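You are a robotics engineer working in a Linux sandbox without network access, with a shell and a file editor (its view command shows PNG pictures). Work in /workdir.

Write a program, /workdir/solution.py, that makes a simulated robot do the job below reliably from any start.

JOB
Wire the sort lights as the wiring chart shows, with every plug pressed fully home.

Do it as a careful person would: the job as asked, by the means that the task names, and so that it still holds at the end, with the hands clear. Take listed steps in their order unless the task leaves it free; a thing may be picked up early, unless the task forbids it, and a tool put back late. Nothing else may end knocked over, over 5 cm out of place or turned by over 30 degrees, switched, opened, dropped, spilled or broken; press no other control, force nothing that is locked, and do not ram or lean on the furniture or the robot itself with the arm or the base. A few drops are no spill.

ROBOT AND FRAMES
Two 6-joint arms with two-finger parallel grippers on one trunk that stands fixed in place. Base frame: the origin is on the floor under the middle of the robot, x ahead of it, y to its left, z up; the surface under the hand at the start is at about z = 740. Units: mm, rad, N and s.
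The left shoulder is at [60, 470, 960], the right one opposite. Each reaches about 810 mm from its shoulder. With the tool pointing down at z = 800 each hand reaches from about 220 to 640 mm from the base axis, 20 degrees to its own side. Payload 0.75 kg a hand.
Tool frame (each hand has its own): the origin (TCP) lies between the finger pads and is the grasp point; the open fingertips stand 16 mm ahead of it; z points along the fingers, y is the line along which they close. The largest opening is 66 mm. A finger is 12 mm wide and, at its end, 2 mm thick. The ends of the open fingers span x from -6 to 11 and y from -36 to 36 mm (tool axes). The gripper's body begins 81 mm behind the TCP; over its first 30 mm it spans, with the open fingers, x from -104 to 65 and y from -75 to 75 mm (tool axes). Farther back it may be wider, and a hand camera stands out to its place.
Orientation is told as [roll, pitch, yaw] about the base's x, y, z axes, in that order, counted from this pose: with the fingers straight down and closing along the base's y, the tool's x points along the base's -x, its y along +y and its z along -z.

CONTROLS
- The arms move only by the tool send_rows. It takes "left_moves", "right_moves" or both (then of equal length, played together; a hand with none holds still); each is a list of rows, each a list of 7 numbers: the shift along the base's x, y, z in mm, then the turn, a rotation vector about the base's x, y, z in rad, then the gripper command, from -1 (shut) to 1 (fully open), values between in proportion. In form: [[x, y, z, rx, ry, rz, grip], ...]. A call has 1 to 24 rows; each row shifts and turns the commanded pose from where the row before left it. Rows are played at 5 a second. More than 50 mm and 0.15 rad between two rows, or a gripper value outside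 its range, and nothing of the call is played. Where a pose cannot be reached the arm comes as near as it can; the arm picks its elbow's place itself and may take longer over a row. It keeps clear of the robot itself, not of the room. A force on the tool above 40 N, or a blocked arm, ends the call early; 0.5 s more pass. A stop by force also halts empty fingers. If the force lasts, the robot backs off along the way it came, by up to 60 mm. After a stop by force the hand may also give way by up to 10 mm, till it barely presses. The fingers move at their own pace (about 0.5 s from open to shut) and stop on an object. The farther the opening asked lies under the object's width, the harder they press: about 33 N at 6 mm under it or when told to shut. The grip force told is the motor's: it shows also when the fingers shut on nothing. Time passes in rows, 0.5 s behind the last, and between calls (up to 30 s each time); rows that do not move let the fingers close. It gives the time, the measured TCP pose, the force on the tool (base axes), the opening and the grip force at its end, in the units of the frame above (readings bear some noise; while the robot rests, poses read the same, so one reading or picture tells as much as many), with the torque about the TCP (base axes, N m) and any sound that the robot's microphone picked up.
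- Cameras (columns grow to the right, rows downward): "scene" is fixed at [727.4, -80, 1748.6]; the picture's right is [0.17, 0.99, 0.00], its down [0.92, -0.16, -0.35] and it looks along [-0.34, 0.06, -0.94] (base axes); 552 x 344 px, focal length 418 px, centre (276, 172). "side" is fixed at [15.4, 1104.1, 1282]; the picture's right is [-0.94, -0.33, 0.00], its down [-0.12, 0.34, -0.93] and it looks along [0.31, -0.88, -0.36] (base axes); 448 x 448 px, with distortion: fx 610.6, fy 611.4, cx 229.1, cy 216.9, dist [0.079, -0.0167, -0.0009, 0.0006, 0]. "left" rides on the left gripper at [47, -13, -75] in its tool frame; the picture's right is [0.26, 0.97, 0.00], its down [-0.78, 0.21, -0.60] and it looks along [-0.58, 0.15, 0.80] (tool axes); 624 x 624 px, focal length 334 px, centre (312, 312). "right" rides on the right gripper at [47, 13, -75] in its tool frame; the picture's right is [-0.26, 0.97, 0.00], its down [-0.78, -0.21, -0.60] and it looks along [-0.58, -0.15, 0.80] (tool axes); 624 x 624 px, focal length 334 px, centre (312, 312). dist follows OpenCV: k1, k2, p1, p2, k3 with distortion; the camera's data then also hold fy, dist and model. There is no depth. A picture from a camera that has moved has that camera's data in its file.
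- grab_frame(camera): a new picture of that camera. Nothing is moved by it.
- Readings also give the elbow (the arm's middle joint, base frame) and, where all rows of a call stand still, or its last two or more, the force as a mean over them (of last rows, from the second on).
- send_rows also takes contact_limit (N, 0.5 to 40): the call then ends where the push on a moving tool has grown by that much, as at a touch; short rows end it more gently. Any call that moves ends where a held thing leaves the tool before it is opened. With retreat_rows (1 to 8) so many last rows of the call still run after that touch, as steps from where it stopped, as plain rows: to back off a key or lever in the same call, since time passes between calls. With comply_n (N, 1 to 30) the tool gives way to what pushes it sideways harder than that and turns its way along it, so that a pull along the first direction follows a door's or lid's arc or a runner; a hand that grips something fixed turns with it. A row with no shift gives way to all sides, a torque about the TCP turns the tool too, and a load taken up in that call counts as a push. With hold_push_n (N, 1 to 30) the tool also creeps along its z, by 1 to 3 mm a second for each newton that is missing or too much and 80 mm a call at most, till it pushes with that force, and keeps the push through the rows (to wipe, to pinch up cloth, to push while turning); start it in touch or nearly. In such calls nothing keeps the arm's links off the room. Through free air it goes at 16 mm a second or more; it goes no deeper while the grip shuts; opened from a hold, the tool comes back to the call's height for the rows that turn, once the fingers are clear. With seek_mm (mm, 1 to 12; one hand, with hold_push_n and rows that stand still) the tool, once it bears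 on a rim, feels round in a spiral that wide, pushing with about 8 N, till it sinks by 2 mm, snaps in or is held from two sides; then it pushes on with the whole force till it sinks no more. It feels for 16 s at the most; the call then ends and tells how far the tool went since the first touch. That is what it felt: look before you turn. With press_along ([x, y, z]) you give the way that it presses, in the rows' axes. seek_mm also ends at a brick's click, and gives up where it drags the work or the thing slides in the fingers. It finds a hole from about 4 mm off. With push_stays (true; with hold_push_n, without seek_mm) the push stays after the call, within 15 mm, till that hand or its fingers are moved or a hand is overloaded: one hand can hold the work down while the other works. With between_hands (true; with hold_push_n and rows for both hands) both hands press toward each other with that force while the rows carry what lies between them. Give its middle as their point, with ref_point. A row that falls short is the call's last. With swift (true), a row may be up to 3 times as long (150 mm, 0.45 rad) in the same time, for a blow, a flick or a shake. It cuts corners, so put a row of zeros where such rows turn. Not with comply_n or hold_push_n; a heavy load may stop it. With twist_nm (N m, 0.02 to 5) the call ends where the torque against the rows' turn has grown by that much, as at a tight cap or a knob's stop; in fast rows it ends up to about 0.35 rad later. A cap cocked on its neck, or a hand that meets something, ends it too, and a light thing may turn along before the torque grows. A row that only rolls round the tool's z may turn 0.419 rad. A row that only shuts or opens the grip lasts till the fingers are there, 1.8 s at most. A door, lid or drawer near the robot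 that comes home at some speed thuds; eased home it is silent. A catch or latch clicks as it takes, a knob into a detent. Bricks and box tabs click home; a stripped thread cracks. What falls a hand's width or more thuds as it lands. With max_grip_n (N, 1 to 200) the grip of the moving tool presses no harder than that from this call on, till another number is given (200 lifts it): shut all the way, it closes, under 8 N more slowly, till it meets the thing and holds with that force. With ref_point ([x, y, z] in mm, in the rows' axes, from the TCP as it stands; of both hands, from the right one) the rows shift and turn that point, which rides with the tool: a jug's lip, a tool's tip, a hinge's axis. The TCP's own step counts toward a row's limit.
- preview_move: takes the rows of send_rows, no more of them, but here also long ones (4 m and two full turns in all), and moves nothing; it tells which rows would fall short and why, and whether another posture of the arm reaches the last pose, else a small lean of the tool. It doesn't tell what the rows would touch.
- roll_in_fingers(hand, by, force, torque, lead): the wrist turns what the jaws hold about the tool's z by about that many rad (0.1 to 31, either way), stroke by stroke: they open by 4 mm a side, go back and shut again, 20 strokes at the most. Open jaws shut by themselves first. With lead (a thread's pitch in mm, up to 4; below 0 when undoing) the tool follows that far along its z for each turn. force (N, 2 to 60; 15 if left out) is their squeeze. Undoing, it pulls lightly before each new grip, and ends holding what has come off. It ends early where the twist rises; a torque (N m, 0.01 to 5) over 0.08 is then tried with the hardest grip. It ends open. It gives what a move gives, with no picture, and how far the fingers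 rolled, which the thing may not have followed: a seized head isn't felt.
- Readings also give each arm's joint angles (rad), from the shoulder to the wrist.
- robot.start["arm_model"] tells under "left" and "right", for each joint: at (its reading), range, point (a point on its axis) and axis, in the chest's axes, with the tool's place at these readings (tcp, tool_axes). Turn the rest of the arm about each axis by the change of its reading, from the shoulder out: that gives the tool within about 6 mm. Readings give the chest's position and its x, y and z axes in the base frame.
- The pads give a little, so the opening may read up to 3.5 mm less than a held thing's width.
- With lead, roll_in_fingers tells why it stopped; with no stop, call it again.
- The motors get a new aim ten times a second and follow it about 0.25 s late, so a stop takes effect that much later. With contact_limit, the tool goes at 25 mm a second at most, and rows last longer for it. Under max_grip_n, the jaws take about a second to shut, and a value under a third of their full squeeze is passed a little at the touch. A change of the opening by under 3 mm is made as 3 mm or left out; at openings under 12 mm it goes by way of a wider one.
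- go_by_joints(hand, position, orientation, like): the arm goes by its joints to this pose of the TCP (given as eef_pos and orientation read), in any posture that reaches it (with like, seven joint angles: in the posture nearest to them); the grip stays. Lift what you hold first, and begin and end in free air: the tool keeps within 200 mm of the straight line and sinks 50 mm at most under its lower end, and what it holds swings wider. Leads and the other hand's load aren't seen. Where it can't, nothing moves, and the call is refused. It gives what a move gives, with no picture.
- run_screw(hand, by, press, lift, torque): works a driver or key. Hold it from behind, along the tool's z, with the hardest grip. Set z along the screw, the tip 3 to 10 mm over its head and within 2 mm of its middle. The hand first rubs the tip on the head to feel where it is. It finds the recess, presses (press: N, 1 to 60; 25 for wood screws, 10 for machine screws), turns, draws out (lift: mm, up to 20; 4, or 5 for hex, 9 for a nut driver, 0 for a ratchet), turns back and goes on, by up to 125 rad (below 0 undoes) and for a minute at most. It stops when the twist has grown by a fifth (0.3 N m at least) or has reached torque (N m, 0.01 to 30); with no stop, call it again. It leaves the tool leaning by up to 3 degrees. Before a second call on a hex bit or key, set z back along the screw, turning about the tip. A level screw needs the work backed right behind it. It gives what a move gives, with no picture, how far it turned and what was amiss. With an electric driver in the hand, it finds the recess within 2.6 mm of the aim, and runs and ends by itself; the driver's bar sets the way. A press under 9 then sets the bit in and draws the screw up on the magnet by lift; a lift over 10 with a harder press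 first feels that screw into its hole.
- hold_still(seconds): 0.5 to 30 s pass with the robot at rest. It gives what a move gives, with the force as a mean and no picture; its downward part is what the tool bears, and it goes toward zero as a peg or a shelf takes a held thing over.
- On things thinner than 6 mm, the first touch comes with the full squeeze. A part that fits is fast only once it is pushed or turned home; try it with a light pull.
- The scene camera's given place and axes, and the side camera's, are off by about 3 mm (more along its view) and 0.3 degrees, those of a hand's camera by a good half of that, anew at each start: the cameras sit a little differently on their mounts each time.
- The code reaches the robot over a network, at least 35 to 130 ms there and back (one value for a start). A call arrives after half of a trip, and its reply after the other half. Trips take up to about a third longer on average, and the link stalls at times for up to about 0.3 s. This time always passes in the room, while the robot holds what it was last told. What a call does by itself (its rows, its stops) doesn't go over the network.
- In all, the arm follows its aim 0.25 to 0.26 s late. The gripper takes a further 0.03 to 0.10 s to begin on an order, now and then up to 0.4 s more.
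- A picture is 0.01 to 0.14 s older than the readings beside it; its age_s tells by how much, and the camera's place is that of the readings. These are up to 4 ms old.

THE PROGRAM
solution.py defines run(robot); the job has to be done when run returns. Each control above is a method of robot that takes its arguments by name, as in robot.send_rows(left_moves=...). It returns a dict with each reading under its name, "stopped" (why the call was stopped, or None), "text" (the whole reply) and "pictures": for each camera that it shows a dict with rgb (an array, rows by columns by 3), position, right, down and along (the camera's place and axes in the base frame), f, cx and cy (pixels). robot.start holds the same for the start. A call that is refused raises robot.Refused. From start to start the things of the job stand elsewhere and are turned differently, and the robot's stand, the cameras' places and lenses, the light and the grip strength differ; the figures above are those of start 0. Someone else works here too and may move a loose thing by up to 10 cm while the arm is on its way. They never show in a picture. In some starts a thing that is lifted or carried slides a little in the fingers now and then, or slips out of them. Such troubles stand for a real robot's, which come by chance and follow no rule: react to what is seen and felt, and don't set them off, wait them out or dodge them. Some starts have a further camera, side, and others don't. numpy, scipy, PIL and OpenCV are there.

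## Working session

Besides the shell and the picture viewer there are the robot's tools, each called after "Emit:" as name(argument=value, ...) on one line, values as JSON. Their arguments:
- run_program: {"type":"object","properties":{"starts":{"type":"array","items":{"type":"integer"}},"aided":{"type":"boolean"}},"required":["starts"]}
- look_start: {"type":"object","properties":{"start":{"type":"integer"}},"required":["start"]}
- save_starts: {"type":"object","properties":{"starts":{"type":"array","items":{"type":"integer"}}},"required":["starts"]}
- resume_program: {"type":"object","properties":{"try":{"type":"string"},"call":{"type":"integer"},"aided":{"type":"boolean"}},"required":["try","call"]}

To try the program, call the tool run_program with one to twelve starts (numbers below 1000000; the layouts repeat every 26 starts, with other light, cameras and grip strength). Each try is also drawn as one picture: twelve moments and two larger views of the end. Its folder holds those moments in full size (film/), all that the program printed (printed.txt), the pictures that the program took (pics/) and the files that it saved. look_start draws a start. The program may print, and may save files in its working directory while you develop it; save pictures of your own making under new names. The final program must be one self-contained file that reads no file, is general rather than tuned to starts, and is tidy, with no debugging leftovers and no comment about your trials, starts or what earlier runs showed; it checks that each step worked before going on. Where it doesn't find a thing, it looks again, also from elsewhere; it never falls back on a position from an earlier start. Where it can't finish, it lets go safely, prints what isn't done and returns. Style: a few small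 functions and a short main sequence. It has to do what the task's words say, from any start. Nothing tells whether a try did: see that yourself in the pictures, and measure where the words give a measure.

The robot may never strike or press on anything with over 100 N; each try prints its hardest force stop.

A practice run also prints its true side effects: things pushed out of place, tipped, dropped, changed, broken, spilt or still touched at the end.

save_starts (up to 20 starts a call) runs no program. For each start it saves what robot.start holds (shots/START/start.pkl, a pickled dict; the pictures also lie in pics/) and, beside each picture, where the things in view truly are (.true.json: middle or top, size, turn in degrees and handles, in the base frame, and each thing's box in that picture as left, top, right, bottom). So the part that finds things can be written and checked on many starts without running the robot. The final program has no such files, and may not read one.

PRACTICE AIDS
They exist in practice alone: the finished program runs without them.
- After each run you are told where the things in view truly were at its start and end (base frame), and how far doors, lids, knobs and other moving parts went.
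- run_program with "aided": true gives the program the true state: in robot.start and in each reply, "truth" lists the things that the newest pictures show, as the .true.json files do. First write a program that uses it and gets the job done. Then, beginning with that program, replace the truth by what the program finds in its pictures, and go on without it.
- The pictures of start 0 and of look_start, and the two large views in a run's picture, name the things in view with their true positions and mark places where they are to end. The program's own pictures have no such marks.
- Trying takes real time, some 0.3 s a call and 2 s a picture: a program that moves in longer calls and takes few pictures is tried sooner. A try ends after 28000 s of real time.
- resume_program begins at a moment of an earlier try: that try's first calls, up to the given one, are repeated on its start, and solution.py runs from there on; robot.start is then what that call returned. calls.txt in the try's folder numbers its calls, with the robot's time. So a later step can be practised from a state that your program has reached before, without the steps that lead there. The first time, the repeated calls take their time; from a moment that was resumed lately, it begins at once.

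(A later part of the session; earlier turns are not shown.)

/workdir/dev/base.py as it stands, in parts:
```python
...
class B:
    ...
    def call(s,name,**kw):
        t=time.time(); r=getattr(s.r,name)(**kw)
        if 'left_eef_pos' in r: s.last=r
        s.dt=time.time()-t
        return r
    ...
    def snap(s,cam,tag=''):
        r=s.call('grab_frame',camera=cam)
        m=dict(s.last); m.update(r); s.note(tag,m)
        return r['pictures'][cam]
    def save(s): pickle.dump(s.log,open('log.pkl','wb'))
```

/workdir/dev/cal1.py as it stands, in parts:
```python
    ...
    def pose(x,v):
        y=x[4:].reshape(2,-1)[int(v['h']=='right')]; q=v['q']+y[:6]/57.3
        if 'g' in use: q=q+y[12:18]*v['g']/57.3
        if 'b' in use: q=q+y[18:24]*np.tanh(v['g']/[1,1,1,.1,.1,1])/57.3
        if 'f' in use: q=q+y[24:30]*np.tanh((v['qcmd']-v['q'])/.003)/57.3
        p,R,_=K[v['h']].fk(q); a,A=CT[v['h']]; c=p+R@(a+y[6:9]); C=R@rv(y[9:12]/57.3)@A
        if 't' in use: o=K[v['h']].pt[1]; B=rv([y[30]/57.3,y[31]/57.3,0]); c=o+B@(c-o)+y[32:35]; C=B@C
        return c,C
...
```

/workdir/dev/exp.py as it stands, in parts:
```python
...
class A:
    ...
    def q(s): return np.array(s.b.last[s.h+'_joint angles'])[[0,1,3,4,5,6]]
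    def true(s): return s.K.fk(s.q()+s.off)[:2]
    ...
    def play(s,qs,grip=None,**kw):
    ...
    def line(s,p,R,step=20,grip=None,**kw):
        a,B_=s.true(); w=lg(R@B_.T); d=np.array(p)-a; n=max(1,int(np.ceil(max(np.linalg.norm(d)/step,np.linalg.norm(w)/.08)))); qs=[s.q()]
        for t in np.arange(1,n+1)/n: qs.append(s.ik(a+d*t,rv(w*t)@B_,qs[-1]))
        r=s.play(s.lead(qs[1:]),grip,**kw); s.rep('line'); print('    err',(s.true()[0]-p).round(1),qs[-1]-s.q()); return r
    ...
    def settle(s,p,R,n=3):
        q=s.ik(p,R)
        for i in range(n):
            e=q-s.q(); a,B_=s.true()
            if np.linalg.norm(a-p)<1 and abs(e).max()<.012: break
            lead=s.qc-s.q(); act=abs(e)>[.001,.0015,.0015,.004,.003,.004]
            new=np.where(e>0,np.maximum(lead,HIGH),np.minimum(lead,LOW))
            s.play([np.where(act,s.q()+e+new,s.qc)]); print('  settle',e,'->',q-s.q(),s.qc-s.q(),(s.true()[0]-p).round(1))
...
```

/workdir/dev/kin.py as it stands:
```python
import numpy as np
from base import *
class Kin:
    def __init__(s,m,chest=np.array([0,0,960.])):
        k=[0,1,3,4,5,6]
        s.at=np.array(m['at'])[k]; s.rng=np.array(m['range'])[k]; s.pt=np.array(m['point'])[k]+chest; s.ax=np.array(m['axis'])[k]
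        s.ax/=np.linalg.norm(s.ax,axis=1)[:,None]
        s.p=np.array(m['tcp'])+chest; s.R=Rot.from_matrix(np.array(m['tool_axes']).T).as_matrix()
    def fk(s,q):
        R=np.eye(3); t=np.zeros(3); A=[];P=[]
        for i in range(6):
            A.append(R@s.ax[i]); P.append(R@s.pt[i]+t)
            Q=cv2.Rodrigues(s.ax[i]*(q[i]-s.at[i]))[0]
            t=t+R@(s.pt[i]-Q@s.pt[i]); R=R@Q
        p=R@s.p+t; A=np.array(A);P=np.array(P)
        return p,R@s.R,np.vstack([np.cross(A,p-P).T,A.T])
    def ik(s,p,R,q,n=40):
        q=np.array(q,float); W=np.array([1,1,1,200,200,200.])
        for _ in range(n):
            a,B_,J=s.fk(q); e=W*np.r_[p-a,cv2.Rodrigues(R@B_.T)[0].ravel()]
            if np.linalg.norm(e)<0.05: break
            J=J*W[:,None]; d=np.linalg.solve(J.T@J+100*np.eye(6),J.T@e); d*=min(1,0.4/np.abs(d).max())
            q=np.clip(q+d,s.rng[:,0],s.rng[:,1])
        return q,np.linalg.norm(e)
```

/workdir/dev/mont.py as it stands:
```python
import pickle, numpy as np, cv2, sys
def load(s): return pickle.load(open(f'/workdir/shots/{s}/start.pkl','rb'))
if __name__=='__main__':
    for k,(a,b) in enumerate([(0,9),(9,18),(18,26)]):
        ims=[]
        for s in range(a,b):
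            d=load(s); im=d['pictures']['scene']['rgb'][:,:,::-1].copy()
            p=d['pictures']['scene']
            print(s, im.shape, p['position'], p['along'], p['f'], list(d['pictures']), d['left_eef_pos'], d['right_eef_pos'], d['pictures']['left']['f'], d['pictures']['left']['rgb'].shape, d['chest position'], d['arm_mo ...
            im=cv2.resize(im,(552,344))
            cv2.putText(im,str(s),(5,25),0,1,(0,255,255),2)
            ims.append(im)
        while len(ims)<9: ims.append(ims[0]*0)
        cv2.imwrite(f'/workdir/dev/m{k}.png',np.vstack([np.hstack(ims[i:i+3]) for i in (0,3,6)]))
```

View /workdir/dev/a.png

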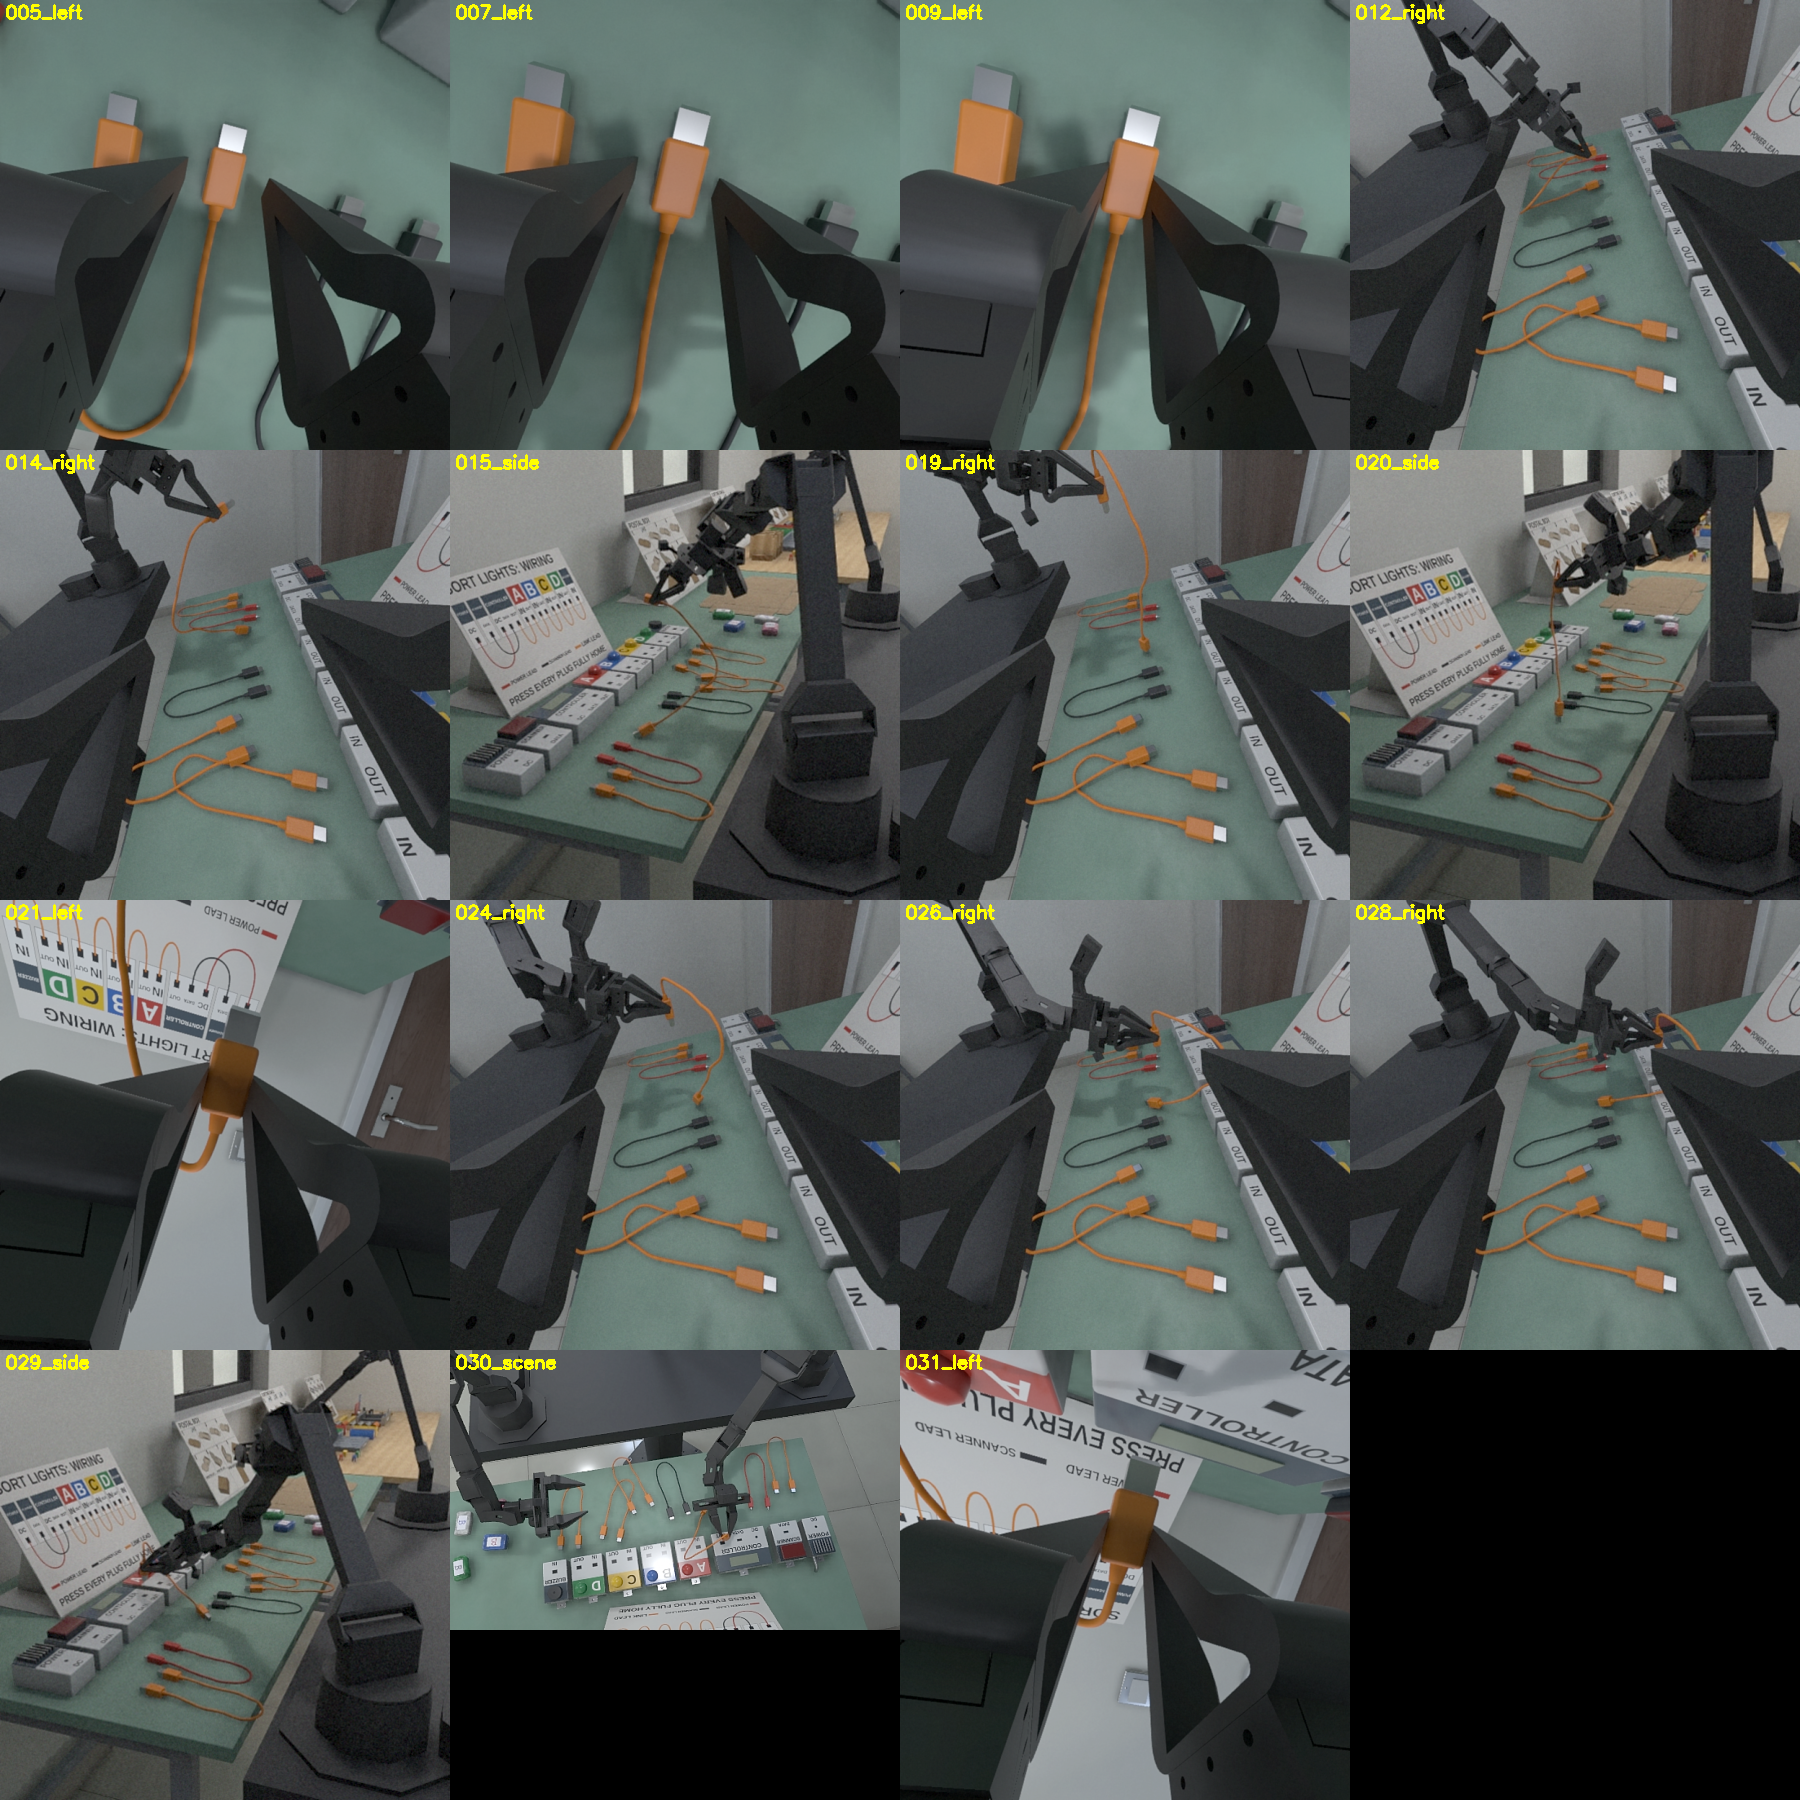

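```bash
cd /workdir; cat > solution.py <<'E'
import sys; sys.path.insert(0,'/workdir/dev')
from exp import *
from mont import load
def run(robot):
    b=B(robot); M=load(0)['arm_model']
    L=A(b,'left',M); L.grip=-1; L.rep=lambda t:None
    L.qc=np.array([0.9144943630118662, 0.7737803364906862, 1.4794059216551905, -1.6737425587162713, 0.7675107889680661, 2.1165462259862156])
    D=[]
    def rec(tag):
        r=b.last; J=L.K.fk(L.q())[2]; W=np.r_[np.array(r['left_force'])/1000,r['left_ft_torque']]; D.append((tag,L.qc.copy(),L.q(),J.T@W))
        print(tag,L.true()[0].round(1),'lead',(L.qc-L.q())*1000,'tau',(J.T@W).round(2),r['left_force'],r['stopped'],[l for l in r['text'].split('\n') if not l.startswith(('left','right','chest','time','stops'))])
    R2=T(0,65,0)
    for d in ([0,0,20],[0,0,-10],[10,10,0],[-10,-10,0]):
        L.line(L.true()[0]+d,R2); L.play([L.qc]*3); rec('free')
    L.line([541,89,826],R2,step=8); L.settle([541,89,826],R2); L.play([L.qc]*3); rec('hover'); b.snap('left')
    L.line([541,89,818],R2,step=3); L.play([L.qc]*3); rec('near'); b.snap('left')
    b.call('send_rows',left_moves=[[0,0,0,0,0,0,-1]]*3,hold_push_n=12,seek_mm=5,press_along=[0,0,-1]); rec('seek'); print(b.last['time_s'])
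    L.play([L.qc]*3); rec('still'); b.snap('left')
    pickle.dump(D,open('D.pkl','wb')); b.save()
E
```

```text
(no output)
```

Emit:
resume_program(try="013_start0", call=23)

```text
start 0: the program ran to its end; ended at 61 s after 20 calls; force stops 0; side effects: light lead3 b is still touched; picture: runs/014_start0/film.png
truly, at the start (base frame, mm): power lead middle [345.0, 251.0, 743.0]; power plug middle [450.0, 263.0, 746.0], turned -98.0 degrees; power plug middle [443.0, 211.0, 746.0], turned -98.0 degrees; scanner lead middle [327.0, -27.0, 743.0]; scanner plug middle [425.0, 13.0, 746.0], turned -82.0 degrees; scanner plug middle [432.0, -39.0, 746.0], turned -82.0 degrees; link lead middle [302.0, 339.0, 743.0]; link plug middle [408.0, 353.0, 747.0], turned -96.0 degrees; link plug middle [403.0, 302.0, 747.0], turned -96.0 degrees; link lead middle [323.0, 94.0, 743.0]; link plug middle [420.0, 139.0, 747.0], turned -79.0 degrees; link plug middle [430.0, 88.0, 747.0], turned -79.0 degrees; link lead middle [288.0, -156.0, 745.0]; link plug middle [379.0, -95.0, 747.0], turned -70.0 degrees; link plug middle [395.0, -153.0, 750.0], turned -72.0 degrees; link lead middle [366.0, -184.0, 743.0]
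truly, at the end (base frame, mm): power lead middle [345.0, 251.0, 743.0]; power plug middle [450.0, 263.0, 746.0], turned -98.0 degrees; power plug middle [443.0, 211.0, 746.0], turned -98.0 degrees; scanner lead middle [327.0, -27.0, 743.0]; scanner plug middle [425.0, 13.0, 746.0], turned -82.0 degrees; scanner plug middle [432.0, -39.0, 746.0], turned -82.0 degrees; link lead middle [302.0, 339.0, 743.0]; link plug middle [408.0, 353.0, 747.0], turned -96.0 degrees; link plug middle [403.0, 302.0, 747.0], turned -96.0 degrees; link lead middle [557.0, 24.0, 808.0]; link plug middle [446.0, 77.0, 751.0], turned 62.0 degrees; link plug middle [560.0, 92.0, 803.0], turned 90.0 degrees; link lead middle [288.0, -156.0, 745.0]; link plug middle [379.0, -95.0, 747.0], turned -70.0 degrees; link plug middle [395.0, -153.0, 750.0], turned -72.0 degrees; link lead middle [366.0, -184.0, 743.0]
    err [-3.1  1.5 -8.9] [-0.002 -0.01  -0.009 -0.002  0.    -0.004]
free [534.6  93.6 861.2] lead [  0.559 -46.548  -5.767  -2.69    5.391  -7.401] tau [ 1.1   2.07 -0.88 -0.37 -1.6  -0.03] [6.4, -7.1, -5.0] None []
    err [-1.   0.5 -5.2] [ 0.001 -0.007 -0.006  0.012  0.005 -0.014]
free [533.4  94.4 845.6] lead [  3.642  -9.603  -5.377  10.067   9.946 -13.195] tau [ 0.32 -1.68 -1.36 -0.36  0.11  0.03] [0.9, -1.6, 2.5] None []
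    err [ 0.4  1.7 -2.5] [ 0.004 -0.001 -0.005  0.005  0.006 -0.009]
free [543.8 106.  843.1] lead [  1.062 -40.13   -1.959   0.399   1.421  -4.979] tau [ 1.05  1.16 -0.67 -0.22 -0.74  0.01] [3.3, -5.2, -3.1] None []
    err [-0.3  1.5 -3.5] [ 0.003 -0.002 -0.005  0.003  0.006 -0.004]
free [532.9  97.1 838. ] lead [  3.766  -9.366 -16.322   4.026   8.358  -6.993] tau [-1.73 -0.19  2.13  0.69  1.02 -0.02] [-5.4, 8.6, 2.4] None []
    err [-0.5  1.3 -3.1] [ 0.001 -0.003 -0.004  0.004  0.002 -0.008]
  settle [ 0.001 -0.003 -0.004  0.004  0.002 -0.008] -> [ 0.    -0.005  0.005 -0.003  0.002  0.006] [ 0.003 -0.044 -0.013 -0.008  0.007  0.001] [ 0.2 -0.5 -2. ]
  settle [ 0.    -0.005  0.005 -0.003  0.002  0.006] -> [ 0.    -0.003 -0.004  0.002  0.002 -0.006] [ 0.003 -0.047 -0.001 -0.003  0.007 -0.002] [-1.   1.  -3.3]
  settle [ 0.    -0.003 -0.004  0.002  0.002 -0.006] -> [ 0.     0.001 -0.004  0.006  0.002 -0.006] [ 0.003 -0.047 -0.017  0.001  0.007 -0.011] [-0.5  0.2 -0.5]
hover [540.6  89.1 826.1] lead [  3.116 -45.602 -17.316   0.948   6.624 -10.725] tau [ 0.02  2.43  1.02  0.41 -0.54  0.09] [1.1, -1.2, -4.4] None []
    err [-1.  -0.9 -2. ] [-0.002 -0.004 -0.     0.003  0.001 -0.003]
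near [540.   88.1 816. ] lead [  1.114  -6.525 -13.167  -2.438   6.034   1.457] tau [-0.87 -0.8   1.28  0.5   0.76  0.03] [-5.0, 6.3, 3.3] None []
seek [546.9  90.9 810.4] lead [ 13.114 -32.525  -6.167  62.562  -2.966 -54.543] tau [ 0.85 -6.72 -0.28 -0.04  2.17 -0.12] [-13.7, 9.6, 15.4] None ['the left tool went since the first touch: [5.8, 4.6, -5.1]']
59.9
still [546.9  90.9 810.4] lead [ 13.114 -32.525  -6.167  62.562  -2.966 -54.543] tau [ 0.79 -6.56 -0.32 -0.07  2.09 -0.13] [-13.1, 9.3, 15.0] None []
```

```bash
cd /workdir; python3 dev/v.py -c 3 -s 600 -r 150,0,500,350 014 1-60; tail -5 runs/014_start0/calls.txt; python3 - <<'E'
import pickle
L=pickle.load(open('/workdir/runs/014_start0/log.pkl','rb'))
print(L[-1][1].keys())
E
```

```text
39 42.5 s send_rows
40 42.5 s grab_frame
41 59.9 s send_rows
42 61.1 s send_rows
43 61.1 s grab_frame
dict_keys(['stopped', 'text', 'time_s', 'left_eef_pos', 'left_orientation', 'left_force', 'left_mean force', 'left_ft_torque', 'left_opening', 'left_grip_force', 'left_joint angles', 'left_elbow', 'right_eef_pos', 'right_orientation', 'right_force', 'right_mean force', 'right_ft_torque', 'right_opening', 'right_grip_force', 'right_joint angles', 'right_elbow', "left joints allow a turn about the tool's z of", 'chest position', 'chest axes', 'pictures', 'taken'])
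```

View /workdir/dev/a.png

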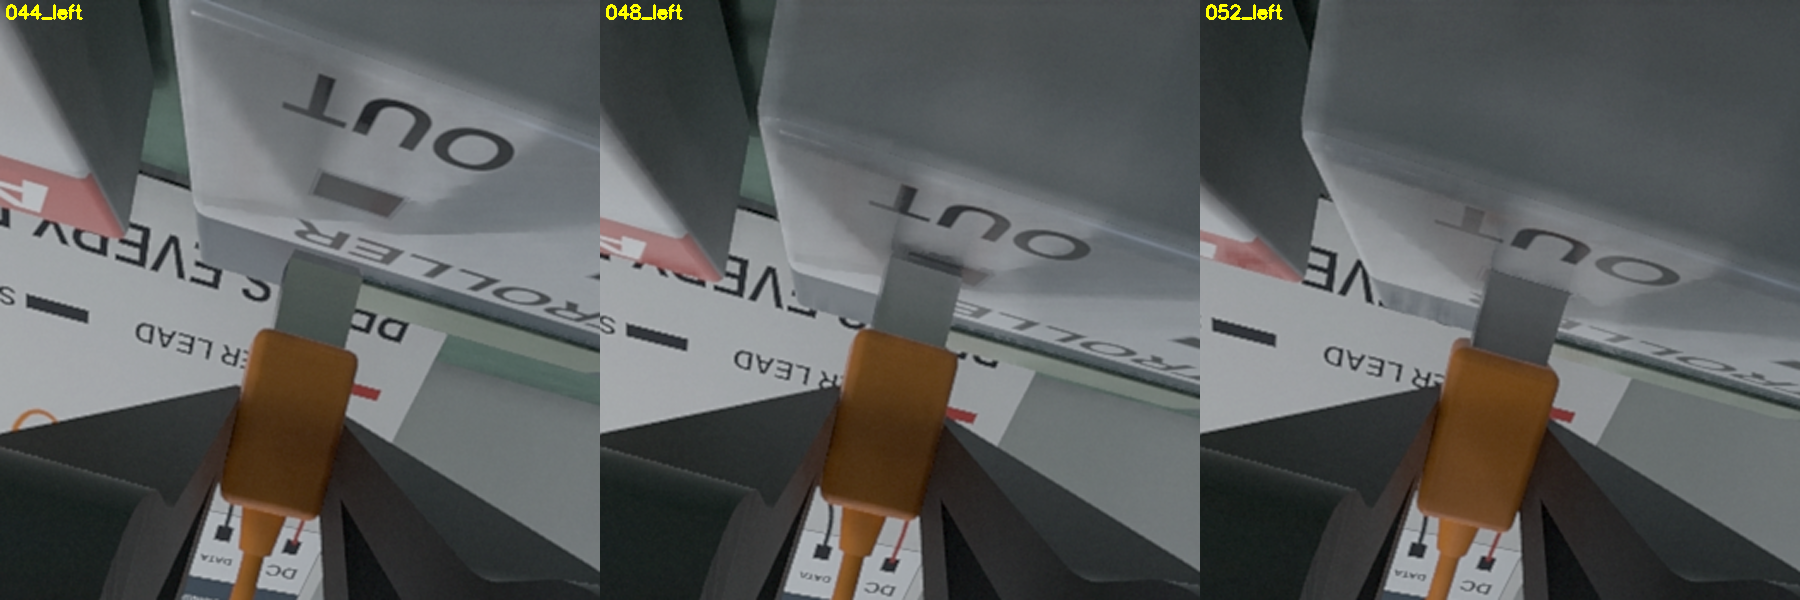

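```bash
cd /workdir; cat > solution.py <<'E'
import sys; sys.path.insert(0,'/workdir/dev')
from exp import *
from mont import load
def run(robot):
    b=B(robot); M=load(0)['arm_model']
    L=A(b,'left',M); L.grip=-1; L.rep=lambda t:None
    L.qc=np.array([0.9144943630118662, 0.7737803364906862, 1.4794059216551905, -1.6737425587162713, 0.7675107889680661, 2.1165462259862156])
    def qq():
        p,R=b.pose('left'); q=L.q()
        for _ in range(3):
            a,B_,J=L.K.fk(q); q=q+np.linalg.solve(J,np.r_[p-a,lg(R@B_.T)])
        return q
    D=[]; q0=L.qc.copy()+[0,-.02,0,0,0,0]; amp=np.array([.012,.036,.022,.02,.018,.025])
    seq=np.r_[np.linspace(0,1,13),np.linspace(1,-1,25)[1:],np.linspace(-1,1,25)[1:]]
    for t in seq:
        L.play([q0+amp*t]); D.append((L.qc-q0,qq()-q0))
    for t in (-1,1,-.5,.5,-1,0,1,0):
        a=L.qc.copy(); L.play([a+(q0+amp*t-a)*k/8 for k in range(1,9)]); D.append((L.qc-q0,qq()-q0))
        L.play([L.qc]*3); D.append((L.qc-q0,qq()-q0))
    pickle.dump(D,open('D.pkl','wb'))
E
```

```text
(no output)
```

Emit:
resume_program(try="013_start0", call=23)

```text
start 0: the program ran to its end; ended at 102 s after 77 calls; force stops 0; side effects: light lead3 b is still touched; picture: runs/015_start0/film.png
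truly, at the start (base frame, mm): power lead middle [345.0, 251.0, 743.0]; power plug middle [450.0, 263.0, 746.0], turned -98.0 degrees; power plug middle [443.0, 211.0, 746.0], turned -98.0 degrees; scanner lead middle [327.0, -27.0, 743.0]; scanner plug middle [425.0, 13.0, 746.0], turned -82.0 degrees; scanner plug middle [432.0, -39.0, 746.0], turned -82.0 degrees; link lead middle [302.0, 339.0, 743.0]; link plug middle [408.0, 353.0, 747.0], turned -96.0 degrees; link plug middle [403.0, 302.0, 747.0], turned -96.0 degrees; link lead middle [323.0, 94.0, 743.0]; link plug middle [420.0, 139.0, 747.0], turned -79.0 degrees; link plug middle [430.0, 88.0, 747.0], turned -79.0 degrees; link lead middle [288.0, -156.0, 745.0]; link plug middle [379.0, -95.0, 747.0], turned -70.0 degrees; link plug middle [395.0, -153.0, 750.0], turned -72.0 degrees; link lead middle [366.0, -184.0, 743.0]
truly, at the end (base frame, mm): power lead middle [345.0, 251.0, 743.0]; power plug middle [450.0, 263.0, 746.0], turned -98.0 degrees; power plug middle [443.0, 211.0, 746.0], turned -98.0 degrees; scanner lead middle [327.0, -27.0, 743.0]; scanner plug middle [425.0, 13.0, 746.0], turned -82.0 degrees; scanner plug middle [432.0, -39.0, 746.0], turned -82.0 degrees; link lead middle [302.0, 339.0, 743.0]; link plug middle [408.0, 353.0, 747.0], turned -96.0 degrees; link plug middle [403.0, 302.0, 747.0], turned -96.0 degrees; link lead middle [550.0, 25.0, 821.0]; link plug middle [439.0, 68.0, 753.0], turned 106.0 degrees; link plug middle [552.0, 93.0, 830.0], turned 89.0 degrees; link lead middle [288.0, -156.0, 745.0]; link plug middle [379.0, -95.0, 747.0], turned -70.0 degrees; link plug middle [395.0, -153.0, 750.0], turned -72.0 degrees; link lead middle [366.0, -184.0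, 743.0]
```

```bash
cd /workdir; cat > dev/plot.py <<'E'
import numpy as np, cv2
def plot(series,w=520,h=380,title='',dots=True):
    im=np.full((h,w,3),255,np.uint8); X=np.concatenate([s[0] for s in series]); Y=np.concatenate([s[1] for s in series])
    x0,x1,y0,y1=X.min(),X.max()+1e-9,Y.min(),Y.max()+1e-9
    f=lambda x,y:(int(45+(x-x0)/(x1-x0)*(w-60)),int(h-25-(y-y0)/(y1-y0)*(h-50)))
    for v in np.linspace(y0,y1,6): cv2.line(im,f(x0,v),f(x1,v),(220,220,220)); cv2.putText(im,'%.3g'%v,(0,f(x0,v)[1]),0,.4,(0,0,0))
    for v in np.linspace(x0,x1,6): cv2.line(im,f(v,y0),f(v,y1),(220,220,220)); cv2.putText(im,'%.3g'%v,(f(v,y0)[0]-15,h-5),0,.4,(0,0,0))
    for (x,y),c in zip(series,[(200,0,0),(0,0,220),(0,150,0),(150,0,150),(0,150,150),(90,90,90)]*3):
        p=[f(a,b) for a,b in zip(x,y)]
        for a,b in zip(p,p[1:]): cv2.line(im,a,b,c,1,16)
        if dots:
            for a in p: cv2.circle(im,a,2,c,-1)
    cv2.putText(im,title,(50,15),0,.5,(0,0,0)); return im
def sheet(ims,cols=3,out='/workdir/dev/a.png'):
    ims=list(ims)
    while len(ims)%cols: ims.append(ims[0]*0)
    cv2.imwrite(out,np.vstack([np.hstack(ims[i:i+cols]) for i in range(0,len(ims),cols)]))
E
cd dev; python3 - <<'E'
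import pickle,glob; from plot import *
D=np.array(pickle.load(open(sorted(glob.glob('../runs/*/D.pkl'))[-1],'rb')))*1000
sheet([plot([(D[:61,0,j],D[:61,1,j]),(D[61:,0,j],D[61:,1,j])],title='j%d'%(j+1)) for j in range(6)])
E
```

```text
(no output)
```

View /workdir/dev/a.png

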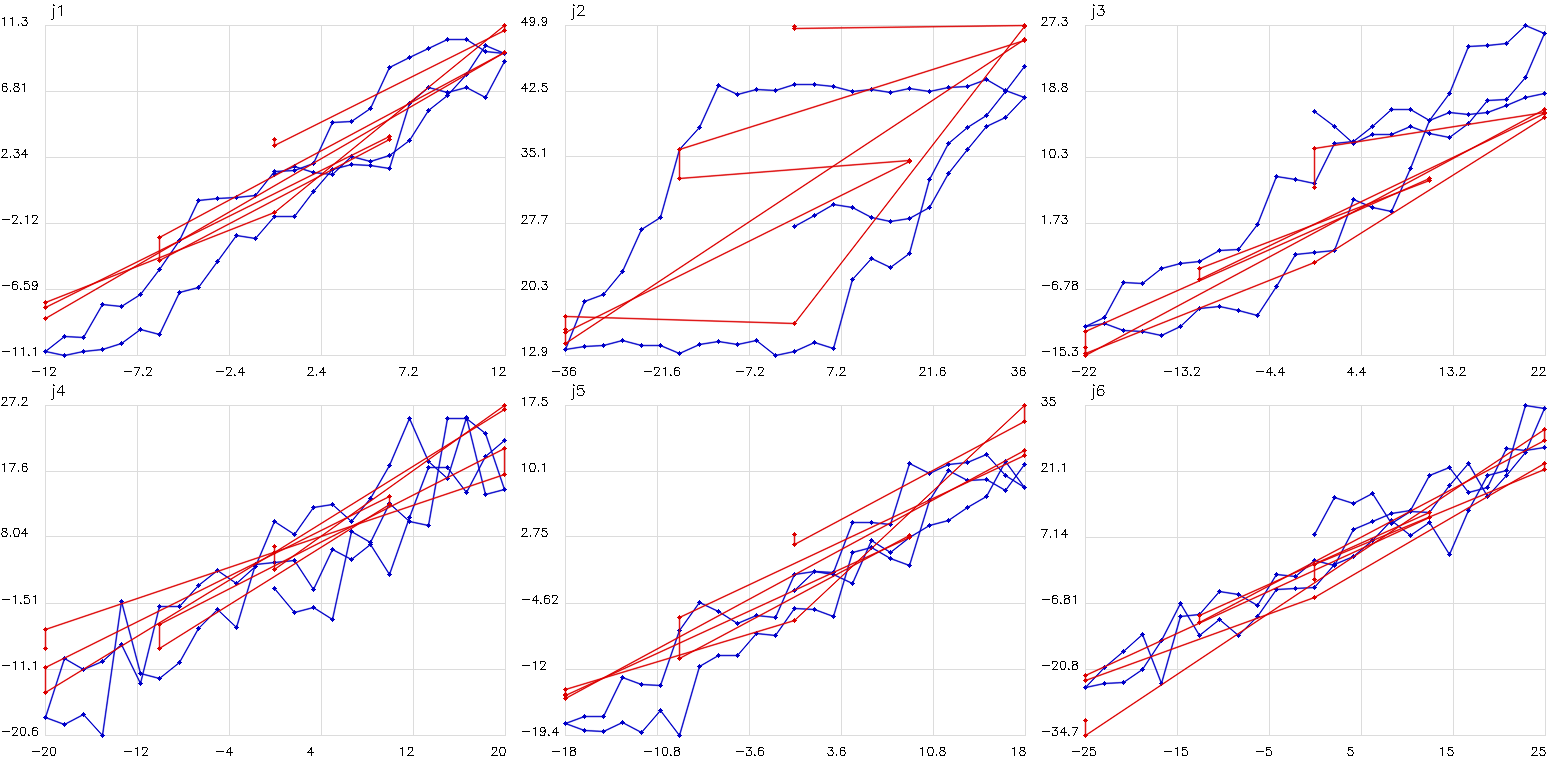

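```bash
cd /workdir/dev; python3 - <<'E'
import pickle,glob; from exp import *; from mont import load
np.set_printoptions(precision=1,suppress=True)
K=Kin(load(0)['arm_model']['left'])
q0=np.array([0.9144943630118662, 0.7737803364906862, 1.4794059216551905, -1.6737425587162713, 0.7675107889680661, 2.1165462259862156])+[0,-.02,0,0,0,0]
D=np.array(pickle.load(open(sorted(glob.glob('../runs/*/D.pkl'))[-1],'rb')))
p0,R0_,J=K.fk(q0); print(J[:3].round())
pp=None
for i,(c,q) in enumerate(D):
    pc=K.fk(q0+c)[0]-p0; p,R,_=K.fk(q0+q); p=p-p0
    if i%1==0 and (i<45 or i>60): print(i,pc,p,'d',(p-pp) if pp is not None else '',1000*lg(R@R0_.T))
    pp=p
E
```

```text
[[-397.  -51. -160.  -40.   52.    0.]
 [-480.   66.  207.   76.  167.    0.]
 [  -0. -607. -359. -109.   97.    0.]]
0 [0. 0. 0.] [ -4.9   4.5 -22.6] d  [26.2 29.1 -0.2]
1 [-0.8  0.5 -2.5] [ -4.6   4.  -22.1] d [ 0.3 -0.5  0.5] [20.7 25.8  1.9]
2 [-1.7  1.  -5. ] [ -4.2   3.8 -22.2] d [ 0.4 -0.2 -0.1] [20.7 25.8  1.9]
3 [-2.5  1.5 -7.5] [ -4.3   3.8 -22.3] d [-0.1  0.  -0.1] [19.9 25.9  1. ]
4 [ -3.4   2.  -10. ] [ -5.    4.9 -22.5] d [-0.7  1.1 -0.2] [20.3 29.9  9. ]
5 [ -4.2   2.5 -12.5] [ -5.    4.9 -22.5] d [-0.  0.  0.] [18.7 30.1  8.3]
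6 [ -5.1   3.  -15. ] [ -5.2   5.3 -22.9] d [-0.2  0.4 -0.4] [16.4 32.4 12.8]
7 [ -6.    3.6 -17.4] [ -5.4   4.8 -23. ] d [-0.2 -0.5 -0.1] [13.2 30.8 13.4]
8 [ -6.8   4.1 -19.9] [ -6.7   4.6 -25.8] d [-1.3 -0.2 -2.8] [14.  33.7 13.3]
9 [ -7.7   4.7 -22.4] [ -8.4   6.5 -29.9] d [-1.7  1.9 -4.1] [18.1 45.4 20.6]
10 [ -8.6   5.3 -24.8] [ -9.1   6.3 -31.4] d [-0.7 -0.2 -1.5] [16.9 46.5 21.9]
11 [ -9.5   5.8 -27.2] [-10.1   6.6 -32.3] d [-1.   0.3 -0.9] [17.6 45.4 23.7]
12 [-10.4   6.4 -29.7] [-10.8   7.2 -35. ] d [-0.7  0.6 -2.7] [18.3 47.4 20.6]
13 [ -9.5   5.8 -27.2] [-11.    7.6 -35.6] d [-0.2  0.4 -0.6] [20.  47.2 21.3]
14 [ -8.6   5.3 -24.8] [-11.4   8.1 -36.5] d [-0.4  0.5 -0.9] [27.4 51.4 23.8]
15 [ -7.7   4.7 -22.4] [-10.9   7.1 -35.1] d [ 0.5 -1.   1.4] [31.2 45.7 17. ]
16 [ -6.8   4.1 -19.9] [-10.8   7.5 -35.3] d [ 0.1  0.4 -0.2] [36.6 47.  16. ]
17 [ -6.    3.6 -17.4] [ -9.8   6.7 -33.7] d [ 1.  -0.8  1.6] [36.6 47.  16. ]
18 [ -5.1   3.  -15. ] [ -8.6   5.9 -31.9] d [ 1.2 -0.8  1.8] [31.4 40.6 15.9]
19 [ -4.2   2.5 -12.5] [ -7.9   6.  -32.3] d [ 0.7  0.1 -0.4] [34.7 42.1  9.3]
20 [ -3.4   2.  -10. ] [ -7.4   6.2 -32.1] d [0.5 0.2 0.2] [33.6 40.2  9.5]
21 [-2.5  1.5 -7.5] [ -7.1   5.9 -31.5] d [ 0.3 -0.3  0.6] [34.4 40.1  9.3]
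22 [-1.7  1.  -5. ] [ -6.    5.9 -31.7] d [ 1.1 -0.  -0.2] [34.8 42.   6.3]
23 [-0.8  0.5 -2.5] [ -5.6   5.8 -31.3] d [ 0.4 -0.1  0.4] [38.3 39.4  3.6]
24 [0. 0. 0.] [ -4.8   4.8 -29.8] d [ 0.8 -1.   1.5] [37.6 37.5  2.7]
25 [ 0.8 -0.5  2.5] [ -4.2   4.3 -29.4] d [ 0.6 -0.5  0.4] [39.2 36.1 -3.7]
26 [ 1.7 -0.9  5. ] [ -4.1   4.3 -29.3] d [ 0.1 -0.   0.1] [41.2 34.7 -5.1]
27 [ 2.5 -1.4  7.6] [ -3.1   2.9 -27.1] d [ 1.  -1.4  2.2] [39.9 31.9 -6.8]
28 [ 3.3 -1.8 10.1] [ -2.4   2.4 -26.2] d [ 0.7 -0.5  0.9] [43.1 28.2 -8.5]
29 [ 4.1 -2.2 12.7] [ -0.8   3.2 -22.9] d [1.6 0.8 3.3] [37.9 23.1 -5.6]
30 [ 4.9 -2.7 15.2] [  0.2   3.1 -21.2] d [ 1.  -0.1  1.7] [37.  22.2 -7.4]
31 [ 5.7 -3.1 17.8] [  1.5   1.4 -16. ] d [ 1.3 -1.7  5.2] [ 28.3  14.4 -14.8]
32 [ 6.5 -3.5 20.3] [  1.8   2.  -15.5] d [0.3 0.6 0.5] [ 31.   16.  -13.3]
33 [ 7.2 -3.9 22.9] [  2.5   1.1 -11.6] d [ 0.7 -0.9  3.9] [ 32.8   9.6 -16.8]
34 [ 8.  -4.2 25.5] [  3.3   1.2 -10.4] d [0.8 0.1 1.2] [ 32.9   9.5 -19.8]
35 [ 8.8 -4.6 28.1] [ 4.   0.3 -8.5] d [ 0.7 -0.9  1.9] [ 28.1   7.3 -18.9]
36 [ 9.5 -5.  30.7] [ 5.2 -0.6 -3.9] d [ 1.2 -0.9  4.6] [ 27.8  -1.8 -24. ]
37 [ 8.8 -4.6 28.1] [ 5.2 -0.6 -4.2] d [-0.  -0.  -0.3] [ 24.7  -1.3 -23.4]
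38 [ 8.  -4.2 25.5] [ 5.2 -0.8 -4.1] d [-0.  -0.2  0.1] [ 20.1  -0.6 -21.5]
39 [ 7.2 -3.9 22.9] [ 5.3 -0.9 -4. ] d [ 0.1 -0.1  0.1] [ 19.1  -2.5 -21.3]
40 [ 6.5 -3.5 20.3] [ 4.4 -0.  -5.7] d [-0.9  0.9 -1.7] [ 17.9   8.9 -14.8]
41 [ 5.7 -3.1 17.8] [ 4.4 -0.6 -4.7] d [-0.  -0.6  1. ] [ 11.5   2.6 -14.7]
42 [ 4.9 -2.7 15.2] [ 4.1 -0.5 -5.2] d [-0.3  0.1 -0.5] [ 11.8   4.6 -16.7]
43 [ 4.1 -2.2 12.7] [ 3.2 -0.3 -5.4] d [-0.9  0.2 -0.2] [  9.6   2.9 -10.3]
44 [ 3.3 -1.8 10.1] [ 3.  -0.  -5.8] d [-0.2  0.3 -0.4] [ 7.9  5.1 -6.9]
61 [ 9.5 -5.  30.7] [ 4.4 -0.8 -5.1] d [14.1 -7.8 29.8] [ 30.    1.9 -20.4]
62 [ 9.5 -5.  30.7] [ 4.5 -1.  -4.1] d [ 0.1 -0.2  1. ] [ 29.2   2.  -20.2]
63 [-10.4   6.4 -29.7] [ -9.5   6.4 -35.4] d [-14.    7.4 -31.3] [20.  44.2 23.2]
64 [-10.4   6.4 -29.7] [ -9.6   6.5 -35.6] d [-0.1  0.1 -0.2] [19.8 46.2 24.3]
65 [ 4.9 -2.7 15.2] [ -0.1   1.6 -20. ] d [ 9.5 -4.9 15.6] [34.3 18.6 -8.9]
66 [ 4.9 -2.7 15.2] [  0.4   1.4 -18.6] d [ 0.5 -0.2  1.4] [ 31.8  17.9 -12.4]
67 [ -5.1   3.  -15. ] [ -5.    4.  -24.6] d [-5.4  2.6 -6. ] [16.8 32.4 11.7]
68 [ -5.1   3.  -15. ] [ -5.2   4.  -24.8] d [-0.2  0.  -0.2] [17.3 33.3 11.6]
69 [ 9.5 -5.  30.7] [ 3.9 -1.  -5.3] d [ 9.1 -5.  19.5] [ 23.6   1.9 -19.1]
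70 [ 9.5 -5.  30.7] [ 4.3 -1.8 -4.9] d [ 0.4 -0.8  0.4] [ 25.8  -1.5 -21.6]
71 [0. 0. 0.] [ -0.4   0.5 -10.1] d [-4.7  2.3 -5.2] [10.9 14.8 -2.3]
72 [0. 0. 0.] [ -0.4   0.5 -10.1] d [0. 0. 0.] [10.9 14.8 -2.3]
73 [-10.4   6.4 -29.7] [-10.3   7.  -36.3] d [ -9.9   6.5 -26.2] [24.1 46.8 28.4]
74 [-10.4   6.4 -29.7] [-10.4   7.1 -36.9] d [-0.1  0.1 -0.6] [25.2 48.6 27.2]
75 [0. 0. 0.] [ -6.2   5.5 -34. ] d [ 4.2 -1.6  2.9] [45.9 38.1  1. ]
76 [0. 0. 0.] [ -5.6   4.7 -32.7] d [ 0.6 -0.8  1.3] [43.9 36.4  2.4]
```

```bash
cd /workdir/dev; python3 - <<'E'
from exp import *; from mont import load; from cal1 import chain
E
python3 - <<'E'
import sys; sys.path.insert(0,'/workdir/dev')
from exp import *; from mont import load
def chain(K,q):
    R=np.eye(3); t=np.zeros(3); A=[];P=[]
    for i in range(6):
        A.append(R@K.ax[i]); P.append(R@K.pt[i]+t); Q=cv2.Rodrigues(K.ax[i]*(q[i]-K.at[i]))[0]; t=t+R@(K.pt[i]-Q@K.pt[i]); R=R@Q
    return np.array(A),np.array(P),R@K.p+t,R@K.R
for s in (0,7):
  d=load(s)
  for h in ('left','right'):
    K=Kin(d['arm_model'][h]); A,P,p,R=chain(K,np.zeros(6)); print(s,h); print(np.c_[A,P,K.rng]); print(p,R.ravel())
print([ (load(s)['chest position'],load(s)['chest axes'][0], load(s)['arm_model']['left']['point'][1]) for s in range(0,26,3)])
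print(load(0)['arm_model']['left'].keys(), load(0)['pictures']['left'].keys(), load(0).keys())
E
```

```text
0 off+cam px 0.64 rms [1.09 0.84 1.38 0.21 0.58 0.16] row [-6.45  3.56 -1.65 -0.69]
[[-0.71  0.06  0.25  2.44  1.26  1.24 -2.8  -0.49  0.09 -0.03  0.11  0.  ]
 [-0.29  0.16  0.41  1.08  1.09  1.32 -0.93 -1.02  0.27 -0.04  0.07  0.01]]
0 +grav px 0.58 rms [1.13 0.81 1.47 0.21 0.61 0.17] row [-5.45  3.19 -1.45 -0.6 ]
0 +play px 0.58 rms [1.15 0.83 1.46 0.21 0.61 0.17] row [-5.42  3.36 -1.45 -0.59]
[[-0.75  0.3   0.23  2.39  1.26  1.27 -2.37 -0.42 -0.33 -0.04  0.04  0.    0.   -0.01 -0.03  0.26 -0.26  0.    0.    0.03 -0.   -0.18 -0.03  0.01]
 [-0.4   0.19  0.06  0.99  1.09  1.21 -1.14 -0.9   0.37 -0.01  0.11  0.01 -0.   -0.    0.06 -0.18 -0.27 -0.    0.    0.02 -0.02  0.18  0.04 -0.01]]
0 +fric px 0.51 rms [1.26 0.85 1.48 0.21 0.65 0.18] row [-5.62  3.62 -1.14 -0.52]
[[-0.77  0.21  0.16  2.37  1.25  1.31 -1.92 -0.34 -0.92 -0.02 -0.04  0.   -0.   -0.01 -0.02  0.25 -0.25  0.    0.    0.02  0.02 -0.19 -0.1   0.01  0.03 -0.07  0.03  0.05  0.07  0.06]
 [-0.37  0.13  0.29  1.02  1.09  1.29 -0.62 -0.87  0.19  0.02  0.02  0.01  0.    0.    0.01 -0.03 -0.16 -0.    0.    0.01  0.01  0.06  0.02 -0.01  0.03  0.   -0.    0.1   0.06  0.1 ]]
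0 +base px 0.57 rms [0.9  0.78 1.09 0.2  0.46 0.16] row [-6.07  4.12 -3.42 -0.63]
5 off+cam px 0.56 rms [1.54 1.37 2.18 0.34 0.94 0.29] row [-11.76   6.36   4.81  -0.22]
[[-0.46 -0.12 -0.4   0.69  2.3   2.48 -0.89 -0.7  -0.87 -0.27  0.1   0.  ]
 [ 0.97 -0.48  0.38 -1.66 -0.05 -0.99  0.43 -1.47 -1.31 -0.27  0.35 -0.  ]]
5 +grav px 0.51 rms [1.59 0.85 1.97 0.23 0.84 0.18] row [-11.28   3.47   0.38  -0.06]
5 +play px 0.51 rms [1.57 0.76 1.91 0.22 0.83 0.15] row [-11.73   3.07   0.44  -0.12]
[[-0.2   0.68 -0.03  0.88  2.29  2.83  0.01  0.17  0.81 -0.15 -0.04  0.33  0.   -0.01 -0.19 -0.48  0.44 -0.   -0.   -0.16  0.18  0.24  0.03 -0.  ]
 [ 0.77 -0.26  0.36 -1.42 -0.05 -0.45  1.13 -1.2  -1.53 -0.11  0.22 -0.39  0.    0.02  0.    0.29  0.2   0.   -0.   -0.11  0.21 -0.4  -0.06  0.  ]]
5 +fric px 0.44 rms [1.63 0.75 1.91 0.21 0.84 0.16] row [-12.09   3.03   0.32  -0.08]
[[-0.18  0.61  0.16  0.89  2.3   2.58  0.22 -0.02  0.91 -0.15 -0.12  0.07 -0.   -0.01 -0.22 -0.18  0.43 -0.    0.   -0.19  0.18  0.15  0.05 -0.   -0.01 -0.    0.01  0.08 -0.02  0.03]
 [ 0.81 -0.35  0.48 -1.48 -0.05 -0.14  1.25 -1.36 -1.34 -0.11  0.2  -0.63 -0.    0.02  0.01  0.41  0.09  0.    0.   -0.1   0.18 -0.44 -0.03  0.    0.03  0.08  0.03 -0.01  0.04 -0.01]]
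5 +base px 0.46 rms [1.09 0.72 1.33 0.22 0.62 0.15] row [-10.77   2.98  -1.51  -0.31]
0 left
[[   0.       0.      -1.      60.     470.     911.9     -3.054    3.054]
 [  -0.       1.       0.      60.     470.     960.      -1.815    1.222]
 [  -0.       1.       0.     119.542  469.944 1260.001    0.035    3.107]
 [   0.      -0.      -1.     119.479  469.993 1460.037   -3.054    3.054]
 [  -0.       1.       0.     119.501  469.968 1559.956   -1.833    2.199]
 [  -0.       0.      -1.     119.488  470.017 1664.768   -3.054    3.054]]
[ 119.447  469.935 1759.677] [ 1.     0.001 -0.001 -0.001  1.    -0.     0.001  0.     1.   ]
0 right
[[   0.       0.       1.      60.    -470.     912.      -3.054    3.054]
 [  -0.       1.       0.      60.    -470.     960.      -1.815    1.222]
 [  -0.       1.       0.     119.514 -470.007 1260.018    0.035    3.107]
 [   0.      -0.       1.     119.564 -470.004 1460.005   -3.054    3.054]
 [  -0.       1.       0.     119.585 -470.035 1560.035   -1.833    2.199]
 [   0.      -0.       1.     119.625 -470.001 1664.744   -3.054    3.054]]
[ 119.479 -469.974 1759.75 ] [ 1.    -0.001 -0.001  0.001  1.    -0.     0.001  0.     1.   ]
7 left
[[   0.       0.      -1.      60.     470.     911.9     -3.054    3.054]
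 [   0.       1.       0.      60.     470.     960.      -1.815    1.222]
 [   0.       1.      -0.     119.515  469.981 1260.006    0.035    3.107]
 [   0.      -0.      -1.     119.493  469.975 1460.017   -3.054    3.054]
 [   0.       1.      -0.     119.531  469.971 1560.028   -1.833    2.199]
 [   0.       0.      -1.     119.523  469.957 1664.741   -3.054    3.054]]
[ 119.425  469.962 1759.752] [ 1.     0.001 -0.001 -0.001  1.    -0.     0.001  0.     1.   ]
7 right
[[   0.       0.       1.      60.    -470.     912.      -3.054    3.054]
 [   0.       1.       0.      60.    -470.     960.      -1.815    1.222]
 [   0.       1.       0.     119.589 -469.976 1259.963    0.035    3.107]
 [   0.       0.       1.     119.552 -469.999 1459.944   -3.054    3.054]
 [   0.       1.      -0.     119.633 -470.011 1559.929   -1.833    2.199]
 [   0.       0.       1.     119.637 -470.039 1664.638   -3.054    3.054]]
[ 119.622 -470.022 1759.647] [ 1.    -0.001 -0.001  0.001  1.     0.     0.001 -0.     1.   ]
[([-0.2, -0.2, 960.0], [1.0, 0.0004, 0.0], [60.0, 470.0, 0.0]), ([0.0, 0.0, 960.2], [1.0, 0.0, 0.0], [60.0, 470.0, 0.0]), ([0.0, 0.0, 959.9], [1.0, 0.0, 0.0], [60.0, 470.0, 0.0]), ([-0.1, 0.0, 959.9], [1.0, 0.0004, 0.0], [60.0, 470.0, 0.0]), ([-0.1, -0.1, 960.0], [1.0, 0.0, 0.0], [60.0, 470.0, 0.0]), ([-0.1, -0.0, 960.0], [1.0, 0.0004, 0.0], [60.0, 470.0, 0.0]), ([0.0, 0.1, 960.0], [1.0, 0.0, 0.0], [60.0, 470.0, 0.0]), ([-0.1, -0.1, 960.0], [1.0, 0.0, 0.0], [60.0, 470.0, 0.0]), ([-0.0, -0.1, 960.1], [1.0, 0.0004, 0.0], [60.0, 470.0, 0.0])]
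dict_keys(['at', 'range', 'point', 'axis', 'slides', 'tcp', 'tool_axes']) dict_keys(['position', 'right', 'down', 'along', 'f', 'cx', 'cy', 'age_s', 'rgb']) dict_keys(['stopped', 'text', 'time_s', 'left_eef_pos', 'left_orientation', 'left_force', 'left_ft_torque', 'left_opening', 'left_grip_force', 'left_joint angles', 'left_elbow', 'right_eef_pos', 'right_orientation', 'right_force', 'right_ft_torque', 'right_opening', 'right_grip_force', 'right_joint angles', 'right_elbow', 'chest position', 'chest axes', 'pictures', 'arm_model'])
```

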